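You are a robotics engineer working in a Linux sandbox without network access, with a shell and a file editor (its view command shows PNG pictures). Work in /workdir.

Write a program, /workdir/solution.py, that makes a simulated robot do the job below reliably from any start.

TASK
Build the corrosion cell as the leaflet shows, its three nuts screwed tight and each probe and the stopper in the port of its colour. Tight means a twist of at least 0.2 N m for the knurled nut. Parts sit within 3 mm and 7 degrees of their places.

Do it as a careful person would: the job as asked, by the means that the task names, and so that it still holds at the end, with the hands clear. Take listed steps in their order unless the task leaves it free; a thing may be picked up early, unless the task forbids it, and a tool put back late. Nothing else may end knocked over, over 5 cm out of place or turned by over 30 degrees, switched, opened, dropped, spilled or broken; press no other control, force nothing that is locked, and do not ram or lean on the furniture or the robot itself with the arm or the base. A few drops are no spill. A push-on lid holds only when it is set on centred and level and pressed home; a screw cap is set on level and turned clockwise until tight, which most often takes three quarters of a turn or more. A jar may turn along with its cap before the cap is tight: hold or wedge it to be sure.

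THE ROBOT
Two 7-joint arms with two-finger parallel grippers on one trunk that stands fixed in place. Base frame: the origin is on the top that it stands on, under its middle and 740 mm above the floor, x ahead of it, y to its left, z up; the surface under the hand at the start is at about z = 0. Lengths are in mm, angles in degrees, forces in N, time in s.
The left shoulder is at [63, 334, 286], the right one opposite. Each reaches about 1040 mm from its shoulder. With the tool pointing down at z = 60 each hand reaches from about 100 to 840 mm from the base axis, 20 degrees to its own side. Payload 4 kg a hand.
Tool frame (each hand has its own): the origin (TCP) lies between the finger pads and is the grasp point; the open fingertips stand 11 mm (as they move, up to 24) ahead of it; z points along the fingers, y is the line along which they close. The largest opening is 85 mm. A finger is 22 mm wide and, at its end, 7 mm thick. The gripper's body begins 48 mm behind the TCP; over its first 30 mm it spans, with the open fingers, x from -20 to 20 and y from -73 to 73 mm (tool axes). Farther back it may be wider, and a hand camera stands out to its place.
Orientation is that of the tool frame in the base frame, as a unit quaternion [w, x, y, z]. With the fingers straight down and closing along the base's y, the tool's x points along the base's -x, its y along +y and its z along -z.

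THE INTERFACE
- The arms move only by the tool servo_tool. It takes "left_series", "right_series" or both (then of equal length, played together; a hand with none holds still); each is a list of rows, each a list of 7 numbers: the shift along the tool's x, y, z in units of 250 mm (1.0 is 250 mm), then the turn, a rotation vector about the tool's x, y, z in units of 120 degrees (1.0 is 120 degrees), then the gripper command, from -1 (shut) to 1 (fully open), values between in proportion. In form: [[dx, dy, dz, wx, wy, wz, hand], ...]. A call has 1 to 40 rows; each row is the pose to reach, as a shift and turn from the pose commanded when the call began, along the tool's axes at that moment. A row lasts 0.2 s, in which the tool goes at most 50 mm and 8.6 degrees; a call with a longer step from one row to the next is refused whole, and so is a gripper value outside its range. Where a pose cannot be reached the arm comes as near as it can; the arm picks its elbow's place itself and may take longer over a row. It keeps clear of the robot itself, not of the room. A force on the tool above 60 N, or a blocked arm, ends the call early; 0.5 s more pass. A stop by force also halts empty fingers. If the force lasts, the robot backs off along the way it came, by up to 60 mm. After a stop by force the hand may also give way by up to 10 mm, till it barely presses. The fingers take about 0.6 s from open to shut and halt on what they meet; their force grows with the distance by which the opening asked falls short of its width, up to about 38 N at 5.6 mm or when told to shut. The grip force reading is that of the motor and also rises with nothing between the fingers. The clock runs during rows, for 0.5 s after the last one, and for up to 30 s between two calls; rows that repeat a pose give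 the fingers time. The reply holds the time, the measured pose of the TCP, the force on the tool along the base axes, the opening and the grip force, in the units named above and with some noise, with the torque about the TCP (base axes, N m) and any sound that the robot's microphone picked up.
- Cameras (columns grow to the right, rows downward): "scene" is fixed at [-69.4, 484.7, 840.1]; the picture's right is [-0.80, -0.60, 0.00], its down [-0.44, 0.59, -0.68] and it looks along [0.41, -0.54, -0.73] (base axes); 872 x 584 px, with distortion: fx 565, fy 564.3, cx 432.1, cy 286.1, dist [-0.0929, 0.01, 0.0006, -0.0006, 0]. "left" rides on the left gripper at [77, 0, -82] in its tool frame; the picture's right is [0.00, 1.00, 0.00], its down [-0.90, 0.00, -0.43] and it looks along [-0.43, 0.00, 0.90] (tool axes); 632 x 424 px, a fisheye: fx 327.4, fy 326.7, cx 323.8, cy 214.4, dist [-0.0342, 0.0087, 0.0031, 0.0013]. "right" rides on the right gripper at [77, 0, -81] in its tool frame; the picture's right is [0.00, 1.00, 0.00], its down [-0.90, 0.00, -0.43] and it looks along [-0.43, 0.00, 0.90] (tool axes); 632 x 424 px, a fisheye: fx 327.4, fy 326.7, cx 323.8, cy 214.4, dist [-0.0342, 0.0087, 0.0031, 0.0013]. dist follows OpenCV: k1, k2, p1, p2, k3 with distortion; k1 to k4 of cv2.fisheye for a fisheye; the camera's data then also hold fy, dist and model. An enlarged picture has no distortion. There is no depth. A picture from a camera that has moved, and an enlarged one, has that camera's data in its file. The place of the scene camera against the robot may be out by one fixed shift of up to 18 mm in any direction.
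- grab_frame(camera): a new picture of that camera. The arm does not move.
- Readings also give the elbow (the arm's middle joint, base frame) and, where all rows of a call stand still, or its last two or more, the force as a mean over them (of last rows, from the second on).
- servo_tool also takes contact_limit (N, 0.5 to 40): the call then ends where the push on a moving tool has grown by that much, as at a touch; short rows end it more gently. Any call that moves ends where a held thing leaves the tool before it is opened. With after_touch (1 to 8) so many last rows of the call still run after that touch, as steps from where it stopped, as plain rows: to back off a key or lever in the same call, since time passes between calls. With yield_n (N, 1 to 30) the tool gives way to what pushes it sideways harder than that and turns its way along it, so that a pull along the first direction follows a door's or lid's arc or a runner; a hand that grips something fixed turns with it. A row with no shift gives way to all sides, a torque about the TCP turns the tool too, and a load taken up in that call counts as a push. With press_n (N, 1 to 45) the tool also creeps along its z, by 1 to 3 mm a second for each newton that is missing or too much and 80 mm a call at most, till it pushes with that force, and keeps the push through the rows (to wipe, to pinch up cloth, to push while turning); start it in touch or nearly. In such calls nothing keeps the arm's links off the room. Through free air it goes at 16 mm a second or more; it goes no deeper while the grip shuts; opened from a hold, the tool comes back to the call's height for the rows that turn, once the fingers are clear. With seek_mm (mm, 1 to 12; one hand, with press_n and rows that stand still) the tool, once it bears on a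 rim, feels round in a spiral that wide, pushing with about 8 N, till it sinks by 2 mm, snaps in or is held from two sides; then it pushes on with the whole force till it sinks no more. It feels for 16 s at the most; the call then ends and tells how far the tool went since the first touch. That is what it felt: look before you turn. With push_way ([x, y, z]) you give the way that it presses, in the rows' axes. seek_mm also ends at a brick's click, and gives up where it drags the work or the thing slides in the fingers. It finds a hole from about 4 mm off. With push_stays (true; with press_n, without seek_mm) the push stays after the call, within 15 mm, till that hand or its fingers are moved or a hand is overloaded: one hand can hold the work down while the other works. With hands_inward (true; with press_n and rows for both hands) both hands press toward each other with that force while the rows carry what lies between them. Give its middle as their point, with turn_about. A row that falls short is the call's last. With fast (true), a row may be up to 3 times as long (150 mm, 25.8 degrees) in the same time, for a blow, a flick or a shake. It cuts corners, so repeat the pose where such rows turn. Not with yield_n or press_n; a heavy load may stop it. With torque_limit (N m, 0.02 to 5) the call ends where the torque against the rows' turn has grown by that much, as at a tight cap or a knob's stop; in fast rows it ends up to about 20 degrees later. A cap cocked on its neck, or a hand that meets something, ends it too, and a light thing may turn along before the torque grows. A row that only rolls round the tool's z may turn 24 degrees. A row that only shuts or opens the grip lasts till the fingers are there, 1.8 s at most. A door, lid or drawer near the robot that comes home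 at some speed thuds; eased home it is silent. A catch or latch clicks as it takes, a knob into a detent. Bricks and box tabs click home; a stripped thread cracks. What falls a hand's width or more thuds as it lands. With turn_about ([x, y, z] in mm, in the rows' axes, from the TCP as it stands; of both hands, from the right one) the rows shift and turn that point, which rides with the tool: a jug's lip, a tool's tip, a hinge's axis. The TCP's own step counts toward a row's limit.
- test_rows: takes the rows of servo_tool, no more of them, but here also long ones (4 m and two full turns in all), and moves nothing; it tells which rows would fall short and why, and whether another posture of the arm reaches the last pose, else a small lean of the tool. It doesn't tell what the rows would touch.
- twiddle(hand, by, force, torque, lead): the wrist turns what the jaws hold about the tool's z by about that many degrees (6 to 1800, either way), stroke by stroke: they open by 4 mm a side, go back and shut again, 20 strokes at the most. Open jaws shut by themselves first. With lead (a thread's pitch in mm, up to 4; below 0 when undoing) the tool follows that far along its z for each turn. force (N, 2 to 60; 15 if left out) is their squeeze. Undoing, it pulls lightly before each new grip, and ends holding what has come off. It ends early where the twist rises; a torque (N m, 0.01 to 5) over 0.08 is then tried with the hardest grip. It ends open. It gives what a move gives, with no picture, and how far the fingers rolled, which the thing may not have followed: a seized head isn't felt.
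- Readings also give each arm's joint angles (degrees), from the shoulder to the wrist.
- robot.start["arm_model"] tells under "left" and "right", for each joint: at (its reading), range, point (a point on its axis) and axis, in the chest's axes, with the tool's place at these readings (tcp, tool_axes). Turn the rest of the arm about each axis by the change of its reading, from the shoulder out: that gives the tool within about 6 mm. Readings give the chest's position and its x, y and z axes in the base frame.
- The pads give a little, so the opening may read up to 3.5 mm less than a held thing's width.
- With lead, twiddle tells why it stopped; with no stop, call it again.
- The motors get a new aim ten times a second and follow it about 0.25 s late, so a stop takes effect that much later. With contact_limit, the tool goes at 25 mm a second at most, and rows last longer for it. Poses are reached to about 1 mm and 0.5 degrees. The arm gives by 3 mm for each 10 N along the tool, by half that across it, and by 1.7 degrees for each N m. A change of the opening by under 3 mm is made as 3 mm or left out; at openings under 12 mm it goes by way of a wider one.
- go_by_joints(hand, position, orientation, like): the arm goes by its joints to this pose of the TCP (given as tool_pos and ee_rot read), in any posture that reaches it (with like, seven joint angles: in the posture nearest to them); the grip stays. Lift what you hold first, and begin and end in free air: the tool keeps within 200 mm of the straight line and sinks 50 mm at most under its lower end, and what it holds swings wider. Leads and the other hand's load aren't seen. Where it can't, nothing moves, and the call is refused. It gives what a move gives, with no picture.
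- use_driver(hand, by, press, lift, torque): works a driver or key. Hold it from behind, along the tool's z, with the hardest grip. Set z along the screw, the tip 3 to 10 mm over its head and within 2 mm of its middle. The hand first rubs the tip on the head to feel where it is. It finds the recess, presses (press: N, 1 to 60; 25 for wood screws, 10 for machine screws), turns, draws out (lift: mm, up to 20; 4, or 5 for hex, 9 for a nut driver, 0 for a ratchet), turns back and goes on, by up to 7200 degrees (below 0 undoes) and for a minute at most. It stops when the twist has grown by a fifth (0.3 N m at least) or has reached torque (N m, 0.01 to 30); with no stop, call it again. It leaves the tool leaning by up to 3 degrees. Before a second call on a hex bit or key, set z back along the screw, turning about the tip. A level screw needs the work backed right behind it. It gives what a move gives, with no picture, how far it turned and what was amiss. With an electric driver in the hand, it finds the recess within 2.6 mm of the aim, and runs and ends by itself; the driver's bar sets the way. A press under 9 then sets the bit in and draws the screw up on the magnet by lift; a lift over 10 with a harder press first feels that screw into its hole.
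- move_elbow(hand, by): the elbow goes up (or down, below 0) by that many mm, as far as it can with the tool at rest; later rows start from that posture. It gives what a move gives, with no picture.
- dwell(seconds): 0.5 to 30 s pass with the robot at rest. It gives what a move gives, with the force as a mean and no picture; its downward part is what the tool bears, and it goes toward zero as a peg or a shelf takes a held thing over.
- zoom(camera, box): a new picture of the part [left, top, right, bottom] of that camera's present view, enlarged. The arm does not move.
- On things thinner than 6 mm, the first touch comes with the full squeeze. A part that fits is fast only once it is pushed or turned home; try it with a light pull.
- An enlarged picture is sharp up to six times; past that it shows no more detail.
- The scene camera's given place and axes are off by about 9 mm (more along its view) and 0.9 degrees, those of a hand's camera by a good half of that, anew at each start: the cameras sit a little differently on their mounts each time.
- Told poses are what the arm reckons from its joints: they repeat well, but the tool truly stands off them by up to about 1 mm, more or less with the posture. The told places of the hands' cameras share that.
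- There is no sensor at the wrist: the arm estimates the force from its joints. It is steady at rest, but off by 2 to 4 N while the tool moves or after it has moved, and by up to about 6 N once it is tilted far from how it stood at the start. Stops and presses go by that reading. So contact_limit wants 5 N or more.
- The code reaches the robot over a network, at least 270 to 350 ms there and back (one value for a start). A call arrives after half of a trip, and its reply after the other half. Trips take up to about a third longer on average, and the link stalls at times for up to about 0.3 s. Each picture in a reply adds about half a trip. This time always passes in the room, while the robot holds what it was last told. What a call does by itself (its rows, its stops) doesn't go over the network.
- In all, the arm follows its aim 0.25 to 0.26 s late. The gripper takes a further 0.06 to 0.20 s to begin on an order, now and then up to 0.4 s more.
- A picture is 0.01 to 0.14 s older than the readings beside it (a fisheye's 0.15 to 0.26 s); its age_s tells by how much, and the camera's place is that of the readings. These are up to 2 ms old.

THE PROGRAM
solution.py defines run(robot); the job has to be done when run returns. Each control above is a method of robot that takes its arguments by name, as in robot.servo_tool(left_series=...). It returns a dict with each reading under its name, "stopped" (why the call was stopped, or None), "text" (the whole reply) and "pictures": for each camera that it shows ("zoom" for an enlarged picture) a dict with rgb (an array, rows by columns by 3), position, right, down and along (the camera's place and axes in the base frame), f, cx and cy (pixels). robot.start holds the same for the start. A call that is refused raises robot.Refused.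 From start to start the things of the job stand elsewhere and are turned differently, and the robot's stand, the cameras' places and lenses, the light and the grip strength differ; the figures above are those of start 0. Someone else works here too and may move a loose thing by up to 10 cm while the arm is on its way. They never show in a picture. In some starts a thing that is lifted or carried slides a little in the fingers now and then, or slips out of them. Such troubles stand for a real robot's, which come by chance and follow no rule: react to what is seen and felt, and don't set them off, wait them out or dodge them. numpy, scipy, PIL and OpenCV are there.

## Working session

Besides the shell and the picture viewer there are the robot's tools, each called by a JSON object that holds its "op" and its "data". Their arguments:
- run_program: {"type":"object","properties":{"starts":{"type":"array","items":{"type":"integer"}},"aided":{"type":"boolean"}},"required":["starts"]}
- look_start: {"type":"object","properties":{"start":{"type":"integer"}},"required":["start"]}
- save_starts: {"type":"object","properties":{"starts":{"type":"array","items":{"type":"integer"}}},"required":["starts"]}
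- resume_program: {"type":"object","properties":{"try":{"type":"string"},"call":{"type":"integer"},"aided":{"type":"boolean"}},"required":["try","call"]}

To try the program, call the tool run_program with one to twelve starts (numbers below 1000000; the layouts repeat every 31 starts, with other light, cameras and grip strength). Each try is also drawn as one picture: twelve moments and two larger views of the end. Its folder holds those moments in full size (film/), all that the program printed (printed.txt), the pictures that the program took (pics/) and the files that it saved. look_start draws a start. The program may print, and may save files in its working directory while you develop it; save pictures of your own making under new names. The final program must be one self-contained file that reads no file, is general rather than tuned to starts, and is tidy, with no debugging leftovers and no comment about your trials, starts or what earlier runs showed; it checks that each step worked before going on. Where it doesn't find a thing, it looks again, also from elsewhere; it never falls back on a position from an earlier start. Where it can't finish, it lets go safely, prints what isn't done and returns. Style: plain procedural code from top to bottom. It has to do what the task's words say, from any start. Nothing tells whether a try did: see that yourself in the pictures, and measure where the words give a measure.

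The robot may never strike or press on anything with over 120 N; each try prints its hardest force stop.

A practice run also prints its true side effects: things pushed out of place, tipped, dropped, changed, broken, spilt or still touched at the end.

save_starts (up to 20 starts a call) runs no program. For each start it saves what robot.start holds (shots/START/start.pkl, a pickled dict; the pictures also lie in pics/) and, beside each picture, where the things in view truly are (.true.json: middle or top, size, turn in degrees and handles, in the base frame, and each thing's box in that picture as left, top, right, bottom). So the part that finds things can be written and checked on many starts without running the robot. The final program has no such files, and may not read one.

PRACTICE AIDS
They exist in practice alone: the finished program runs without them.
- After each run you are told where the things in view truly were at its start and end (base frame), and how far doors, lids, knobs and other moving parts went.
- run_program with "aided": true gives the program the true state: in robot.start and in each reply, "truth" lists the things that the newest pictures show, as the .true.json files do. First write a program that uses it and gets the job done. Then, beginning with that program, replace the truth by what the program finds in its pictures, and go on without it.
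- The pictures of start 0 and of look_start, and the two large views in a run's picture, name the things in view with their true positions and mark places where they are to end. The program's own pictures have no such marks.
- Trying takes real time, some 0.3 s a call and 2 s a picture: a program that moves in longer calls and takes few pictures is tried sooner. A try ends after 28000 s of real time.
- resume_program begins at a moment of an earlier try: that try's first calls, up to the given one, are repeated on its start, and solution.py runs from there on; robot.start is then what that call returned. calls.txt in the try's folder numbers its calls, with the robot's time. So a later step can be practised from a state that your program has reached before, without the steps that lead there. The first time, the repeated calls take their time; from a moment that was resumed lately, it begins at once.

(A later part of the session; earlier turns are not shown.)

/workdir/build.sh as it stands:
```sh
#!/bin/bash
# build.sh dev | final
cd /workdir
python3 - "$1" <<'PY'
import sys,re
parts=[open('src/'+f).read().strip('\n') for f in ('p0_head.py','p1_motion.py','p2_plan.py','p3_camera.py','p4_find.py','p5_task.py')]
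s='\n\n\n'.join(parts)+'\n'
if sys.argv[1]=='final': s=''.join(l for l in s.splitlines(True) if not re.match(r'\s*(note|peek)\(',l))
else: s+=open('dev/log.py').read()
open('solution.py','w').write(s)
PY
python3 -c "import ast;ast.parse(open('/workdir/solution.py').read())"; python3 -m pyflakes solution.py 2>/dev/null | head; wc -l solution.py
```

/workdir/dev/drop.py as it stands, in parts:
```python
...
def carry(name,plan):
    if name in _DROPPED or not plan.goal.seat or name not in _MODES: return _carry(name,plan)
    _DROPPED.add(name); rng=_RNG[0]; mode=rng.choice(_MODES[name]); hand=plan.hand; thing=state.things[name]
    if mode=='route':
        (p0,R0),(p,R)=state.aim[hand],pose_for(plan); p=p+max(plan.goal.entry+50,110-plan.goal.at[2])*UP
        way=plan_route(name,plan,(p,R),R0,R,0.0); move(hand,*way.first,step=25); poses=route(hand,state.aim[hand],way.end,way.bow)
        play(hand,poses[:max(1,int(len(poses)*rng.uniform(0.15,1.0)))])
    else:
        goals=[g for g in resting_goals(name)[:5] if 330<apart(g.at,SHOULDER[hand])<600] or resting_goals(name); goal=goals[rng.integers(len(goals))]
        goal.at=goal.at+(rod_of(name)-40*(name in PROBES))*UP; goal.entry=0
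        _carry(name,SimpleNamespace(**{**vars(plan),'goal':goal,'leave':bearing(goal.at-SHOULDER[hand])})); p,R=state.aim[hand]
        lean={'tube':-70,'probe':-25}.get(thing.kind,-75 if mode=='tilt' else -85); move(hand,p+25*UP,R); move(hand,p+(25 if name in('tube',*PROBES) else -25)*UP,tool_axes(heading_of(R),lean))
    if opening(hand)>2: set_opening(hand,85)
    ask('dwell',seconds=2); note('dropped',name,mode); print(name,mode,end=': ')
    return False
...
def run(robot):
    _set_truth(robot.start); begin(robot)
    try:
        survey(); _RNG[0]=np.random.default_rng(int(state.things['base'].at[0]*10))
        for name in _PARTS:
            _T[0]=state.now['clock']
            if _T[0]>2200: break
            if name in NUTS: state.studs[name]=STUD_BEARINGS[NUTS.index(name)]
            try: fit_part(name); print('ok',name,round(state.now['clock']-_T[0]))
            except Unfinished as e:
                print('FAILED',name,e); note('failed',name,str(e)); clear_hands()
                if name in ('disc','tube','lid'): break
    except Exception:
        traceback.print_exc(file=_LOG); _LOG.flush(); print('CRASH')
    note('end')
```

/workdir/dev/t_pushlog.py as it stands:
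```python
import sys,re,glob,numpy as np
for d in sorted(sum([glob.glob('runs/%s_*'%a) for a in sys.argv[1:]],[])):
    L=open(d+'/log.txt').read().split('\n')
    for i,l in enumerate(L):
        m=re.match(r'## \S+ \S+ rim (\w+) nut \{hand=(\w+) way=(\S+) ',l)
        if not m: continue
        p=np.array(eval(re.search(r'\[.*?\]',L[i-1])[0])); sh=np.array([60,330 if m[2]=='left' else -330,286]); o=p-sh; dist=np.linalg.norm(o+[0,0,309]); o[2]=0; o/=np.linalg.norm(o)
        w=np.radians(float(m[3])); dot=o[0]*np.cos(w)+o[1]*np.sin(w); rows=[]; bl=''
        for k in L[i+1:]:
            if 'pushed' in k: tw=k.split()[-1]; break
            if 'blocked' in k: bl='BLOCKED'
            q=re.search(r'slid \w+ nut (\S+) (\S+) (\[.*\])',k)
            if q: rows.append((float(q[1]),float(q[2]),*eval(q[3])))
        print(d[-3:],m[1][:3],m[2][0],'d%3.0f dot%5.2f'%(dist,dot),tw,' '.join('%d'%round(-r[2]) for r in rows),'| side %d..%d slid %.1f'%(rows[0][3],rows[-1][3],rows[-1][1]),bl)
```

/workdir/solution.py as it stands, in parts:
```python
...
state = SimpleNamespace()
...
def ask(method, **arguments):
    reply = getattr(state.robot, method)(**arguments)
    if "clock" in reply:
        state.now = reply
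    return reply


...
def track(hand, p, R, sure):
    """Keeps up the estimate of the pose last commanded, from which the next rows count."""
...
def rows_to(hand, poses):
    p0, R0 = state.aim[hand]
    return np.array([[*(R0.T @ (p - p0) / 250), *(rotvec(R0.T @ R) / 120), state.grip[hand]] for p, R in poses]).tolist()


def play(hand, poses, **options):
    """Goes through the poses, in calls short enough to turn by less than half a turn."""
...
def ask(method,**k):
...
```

```bash
cd /workdir; python3 dev/sum.py $(ls runs | grep ^046_) | cut -c1-330; python3 dev/t_yaw.py 046; python3 dev/t_pushlog.py 046 | cut -c1-250; cat runs/046_*/printed.txt | head
```

```text
046_start217 grip 24.5 | 651:touch first nut [-0.1, -0.92, 10.55] SEEK 1116:contact(stand third nut) 1135:contact(home [0.64, 0.03, -5.96]) 1167:contact(stand first nut) 1185:contact(home [-0.09, 0.56, -5.43]) 1218:contact(stand second nut) 1236:contact(home [0.25, -0.13, -5.12]) 1273:contact(stand third nut) 1304:contact(stand 

046_start219 grip 20.5 | 215:low(disc@take0 0.09) 218:find_again disc 673:touch second nut [-0.51, 0.35, 8.8] SEEK 945:jump(nut@turned [0.0, 0.1, 2.7] 0.82) 1045:touch first nut [-0.17, 0.18, 10.07] SEEK 1300:contact(stand second nut) 1318:contact(home [0.49, 0.19, -5.94]) 1350:contact(stand third nut) 1369:contact(home [-0.11, 

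046_start220 grip 23.6 | 290:touch cap [-0.14, -0.98, 1.89] 457:touch first nut [-0.84, 0.32, 9.41] SEEK 598:SLIP(gripped third nut at [101.2, -213.7, 82.5]) 601:find_again third nut 612:REFUSED go_by_joints left position=[163.26 -282.92 330.00] it found no way there; nothing moved 966:touch second nut [-0.24, -0.78, 10.07] SEEK

046_start222 grip 34.6 | 346:touch cap [0.29, -0.15, 1.53] 448:SLIP(lifted lid at [512.7, 350.4, 211.4]) 455:find_again lid 895:jump(nut@turned [-0.1, 0.2, 3.1] 0.81) 1224:contact(stand third nut) 1242:contact(home [1.06, -0.38, -6.59]) 1276:contact(stand first nut) 1295:contact(home [0.67, -1.03, -7.59]) 1334:contact(stand seco

046_start223 grip 33.5 | 341:touch cap [-0.32, 0.41, 1.59] 636:low(nut@take0 0.02) 639:find_again first nut 1012:jump(nut@turned [-0.0, -0.0, 2.6] 0.74) 1172:contact(stand third nut) 1191:contact(home [-0.23, -0.61, -7.81]) 1223:contact(stand first nut) 1242:contact(home [0.02, -0.2, -7.7]) 1281:contact(stand second nut) 1300:co

046_start225 grip 38.5 | 480:touch third nut [-0.78, 0.05, 8.9] SEEK 491:touch third nut [-0.91, 0.28, -1.63] 798:touch second nut [-1.12, 0.73, 9.73] SEEK 1037:contact(stand third nut) 1076:contact(stand first nut) 1114:contact(stand second nut) 1156:contact(stand third nut) 1196:contact(stand first nut) 1228:contact(stand seco

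046_start226 grip 27.5 | 801:touch second nut [0.03, -0.18, 9.92] SEEK 1072:contact(stand first nut) 1090:contact(home [0.38, -0.18, -4.23]) 1123:contact(stand third nut) 1141:contact(home [0.73, 0.55, -4.33]) 1181:contact(stand second nut) 1199:contact(home [0.18, -0.21, -5.77]) 1237:contact(stand first nut) 1267:contact(stand 

046_start228 grip 24.5 | 688:jump(nut@turned [0.1, -0.0, 2.9] 0.79) 1005:touch third nut [-0.43, 1.03, 9.24] SEEK 1304:contact(stand second nut) 1323:contact(home [0.41, -0.38, -6.99]) 1363:contact(stand first nut) 1385:contact(home [-0.09, 0.9, -6.57]) 1419:contact(stand third nut) 1438:contact(home [0.37, 0.1, -6.34]) 1477:con

046_start229 grip 30.4 | 225:SLIP(gripped disc at [112.3, 189.8, 86.3]) 228:find_again disc 331:SLIP(gripped disc at [111.7, 188.7, 98.4]) 334:find_again disc 555:jump(tube@enter [-0.1, -0.1, -3.4] 0.58) 655:SLIP(gripped first nut at [386.3, -258.7, 89.5]) 658:find_again first nut 776:touch first nut [0.1, 0.31, 10.96] SEEK 951:

046_start230 grip 44.5 | 420:jump(lid@over [0.7, -0.6, -2.3] 0.91) 487:touch third nut [0.0, -0.54, 9.5] SEEK 1137:contact(stand third nut) 1176:contact(stand first nut) 1221:contact(stand second nut) 1267:contact(stand third nut) 1299:contact(stand first nut) 1332:contact(stand second nut) 1615:touch temperature probe [-0.04, -

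046_start232 grip 25.5 | 332:low(cap@take0 0.06) 335:find_again cap 442:SLIP(gripped cap at [362.5, 195.1, 112.8]) 446:find_again cap 619:jump(tube@over [-0.2, -0.1, -2.6] 0.49) 625:jump(tube@enter [0.0, -0.0, -4.8] 0.64) 1051:touch second nut [0.32, -0.38, 9.89] SEEK 1323:contact(stand first nut) 1341:contact(home [-0.12, -0.2,

046_start233 grip 36.5 | 692:touch third nut [-0.41, -0.01, 10.62] SEEK 852:touch second nut [-1.05, 0.18, 9.76] SEEK 1120:contact(stand first nut) 1167:contact(stand third nut) 1207:contact(stand second nut) 1292:contact(stand third nut) 1326:contact(stand second nut) 

base@after:0.89/0.96 base@enter:0.88/0.95 base@over:0.87/0.96 base@study:0.77/0.93 cap@after:0.77/0.84 cap@enter:0.72/0.87 cap@lifted:0.68/0.76 cap@over:0.65/0.81 cap@take0:0.06/0.94 cap@take45:0.90/0.94 disc@after:0.63/0.69 disc@enter:0.59/0.76 disc@lifted:0.64/0.91 disc@over:0.63/0.74 disc@take0:0.09/0.75 disc@take45:0.69/0.80
19.8 L 2 l   40:240 158   9         S 407 | l  159:244 120  28         S 392 | l  -68:235 132  28         S 395
22.9 L 3 r  139:237 164   9         S 410 | l  158:240 128  36         S 404 | r -178:239 135  22         S 396
23.7 L 0 l  -33:240 160   9         S 409 | r  108:236 136  30         S 402 | r -165:237 141  19         S 397
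23.8 L11 l  -63:242 158   8         S 408 | l  -31:244 125  28         S 397 | r -112:245 127  28         S 400
24.8 L15 l   55:239 159  10         S 408 | l  131:235 134  30         S 399 | r  -11:237 138  22         S 397
26.7 L 9 r    4:241 160   8         S 409 | r  136:245 127  30         S 402 | l  163:236 137  13         S 386
29.8 L12 r  -51:248 155  12         S 415 | l  103:238 134  22         S 394 | r  146:246 129  22         S 397
32.8 L 6 r -152:241 161   3         S 405 | l  -99:237 136  23         S 396 | l -116:250 127  24         S 401
33.8 L 5 l   92:244 165   7         S 416 | l  -32:241 137  27         S 405 | r   87:249 134  25         S 408
35.9 L16 r   98:239 165   4         S 408 | l -160:248 129  13         S 390 | r  -50:248 132  12         S 392
37.9 L 8 r  113:245 161   7         S 413 | l  107:242 134  15         S 391 | r  100:244 135  14         S 393
43.8 L13 l  106:241 170  11         S 422 | r  -91:245 136  26         S 407 | l  124:242 143  16         S 401
217 thi l d482 dot 0.99 0.33 20 26 | side -2..0 slid 0.8 
217 fir r d309 dot 1.00 0.26 16 20 21 20 | side 0..0 slid 9.7 
217 sec r d430 dot-0.91 0.25 -5 0 7 12 16 19 20 | side 5..2 slid 6.2 
219 sec l d409 dot-0.59 0.31 2 8 16 24 | side -9..-9 slid 0.7 
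219 thi l d298 dot 0.98 0.27 13 21 21 21 | side 0..1 slid 8.9 
219 fir l d402 dot-0.81 0.29 -3 2 6 12 16 22 | side 6..8 slid 1.7 
220 fir r d369 dot-1.00 0.30 -2 5 10 18 23 | side 0..-8 slid 1.3 
220 thi l d558 dot 0.96 0.34 21 21 27 | side 6..5 slid 4.9 
220 sec r d278 dot 0.95 0.29 17 22 | side -1..-2 slid 0.5 
222 thi l d433 dot-0.91 0.28 -2 3 11 16 22 | side -4..-6 slid 2.0 
222 fir l d323 dot 0.83 0.29 14 23 | side -3..-2 slid 0.5 
222 sec r d440 dot 0.99 0.29 19 22 | side 2..2 slid 2.1 
223 thi r d403 dot 1.00 0.25 17 18 19 | side 0..0 slid 8.6 
223 fir l d423 dot-0.75 0.23 0 7 14 17 18 | side -9..-5 slid 7.6 
223 sec l d295 dot 0.99 0.23 15 18 17 17 | side 1..2 slid 9.9 
225 thi r d471 dot-0.77 0.29 -4 0 6 11 15 19 22 | side 8..6 slid 4.6 
225 fir l d385 dot 0.97 0.24 18 15 19 | side -2..0 slid 7.9 
225 sec r d361 dot 0.92 0.30 16 19 21 23 | side 3..1 slid 6.7 
226 fir r d368 dot 0.81 0.29 16 20 23 | side 4..3 slid 3.7 
226 thi r d483 dot-0.86 0.20 -6 0 6 9 15 16 15 | side 5..1 slid 8.0 
226 sec l d367 dot 0.79 0.21 15 17 16 | side 7..4 slid 7.7 
228 sec l d319 dot-0.70 0.29 5 14 22 | side -6..-7 slid 0.7 
228 fir l d226 dot 0.59 0.29 14 20 23 | side 0..1 slid 5.7 
228 thi r d520 dot 0.92 0.34 21 26 | side 9..10 slid 0.4 
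229 fir r d456 dot-0.78 0.28 -4 1 7 12 17 22 | side 7..6 slid 1.6 
229 sec l d411 dot 0.96 0.26 18 20 19 | side -3..-2 slid 7.0 
229 thi r d347 dot 0.91 0.35 16 21 27 | side 2..2 slid 0.7 
230 thi l d412 dot 0.84 0.29 17 23 | side 7..7 slid 0.4 
230 fir r d435 dot 0.59 0.33 16 20 26 | side 10..6 slid 1.5 
230 sec l d487 dot 0.25 0.29 11 17 17 23 | side -12..-8 slid 3.3 
232 fir l d316 dot 0.94 0.31 18 24 | side 3..5 slid 0.4 
232 thi l d382 dot-0.60 0.29 -4 3 8 15 20 23 | side 7..13 slid 5.0 
232 sec r d438 dot-0.47 0.32 2 7 13 19 24 | side 13..15 slid 0.9 
233 fir r d484 dot-0.72 0.29 -4 0 5 11 16 17 23 | side 8..5 slid 5.3 
233 thi l d372 dot 0.93 0.27 19 19 21 | side -2..0 slid 7.7 
233 sec r d377 dot 0.95 0.30 18 23 | side 5..5 slid 1.3 
```

```bash
cd /workdir && grep -il "crack" runs/046_*/log.txt; for b in 014 015 018 019 021 025 040 046; do python3 dev/sum.py $(ls runs | grep ^${b}_) 2>/dev/null | grep -o "SLIP([^)]*)" | sed "s/^/$b /"; done | awk '{print}' | sed 's/SLIP(//' > /tmp/slips; wc -l /tmp/slips; awk '{$1="";print}' /tmp/slips | sed 's/ at .*//; s/ \[.*//; s/first //; s/second //; s/third //' | sort | uniq -c | sort -rn; grep -v "disc\|cap\|nut\|lid\|gripped tube\|lifted tube" /tmp/slips; for b in 014 015 018 019 021 025 040 046; do ls runs | grep -c ^${b}_; done | paste -sd+ | bc
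```

```text
64 /tmp/slips
     12  gripped nut
      9  lifted nut
      9  lifted lid
      8  lifted disc
      8  gripped disc
      4  gripped lid
      3  lifted cap
      2  over cap
      2  lifted tube
      2  gripped tube
      2  gripped cap
      1  over nut
      1  gripped reference electrode
      1  gripped graphite electrode
014 gripped first graphite electrode at [408.5, -304.2, 188.2])
019 gripped reference electrode at [305.9, -275.7, 187.1])bash: bc: command not found
```

```bash
cd /workdir && python3 - <<'E'
s=open('dev/drop.py').read()
a=s.index("        play(hand,poses[:max(1")
b=s.index("    else:\n        goals=")
s=s[:a]+"""        k=max(1,int(len(poses)*rng.uniform(0.0,1.0)))
        if k>8: play(hand,poses[:k-4]); poses=poses[k-4:]; k=4
        poses=poses[:k+3]+poses[:k+3][-1:]*2; rows=rows_to(hand,poses)
        for r in rows[k-1:]: r[6]=1.0
        ask('servo_tool',**{hand+'_series':rows}); state.grip[hand]=1.0; track(hand,*poses[-1],sure=False)
"""+s[b:]
s=s.replace("_T[0]>2200","_T[0]>2300")
open('dev/drop2.py','w').write(s)
E
cat > /tmp/cfg.py <<'E'
_PARTS=['disc','cap','tube','lid','first nut','second nut','third nut','port stopper','temperature probe','first graphite electrode']
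_MODES={n:['route'] for n in _PARTS}
E
./build.sh dev; cat /tmp/cfg.py dev/drop2.py >> solution.py; python3 -c "import ast;ast.parse(open('solution.py').read())"
```

```text
1970 solution.py
```

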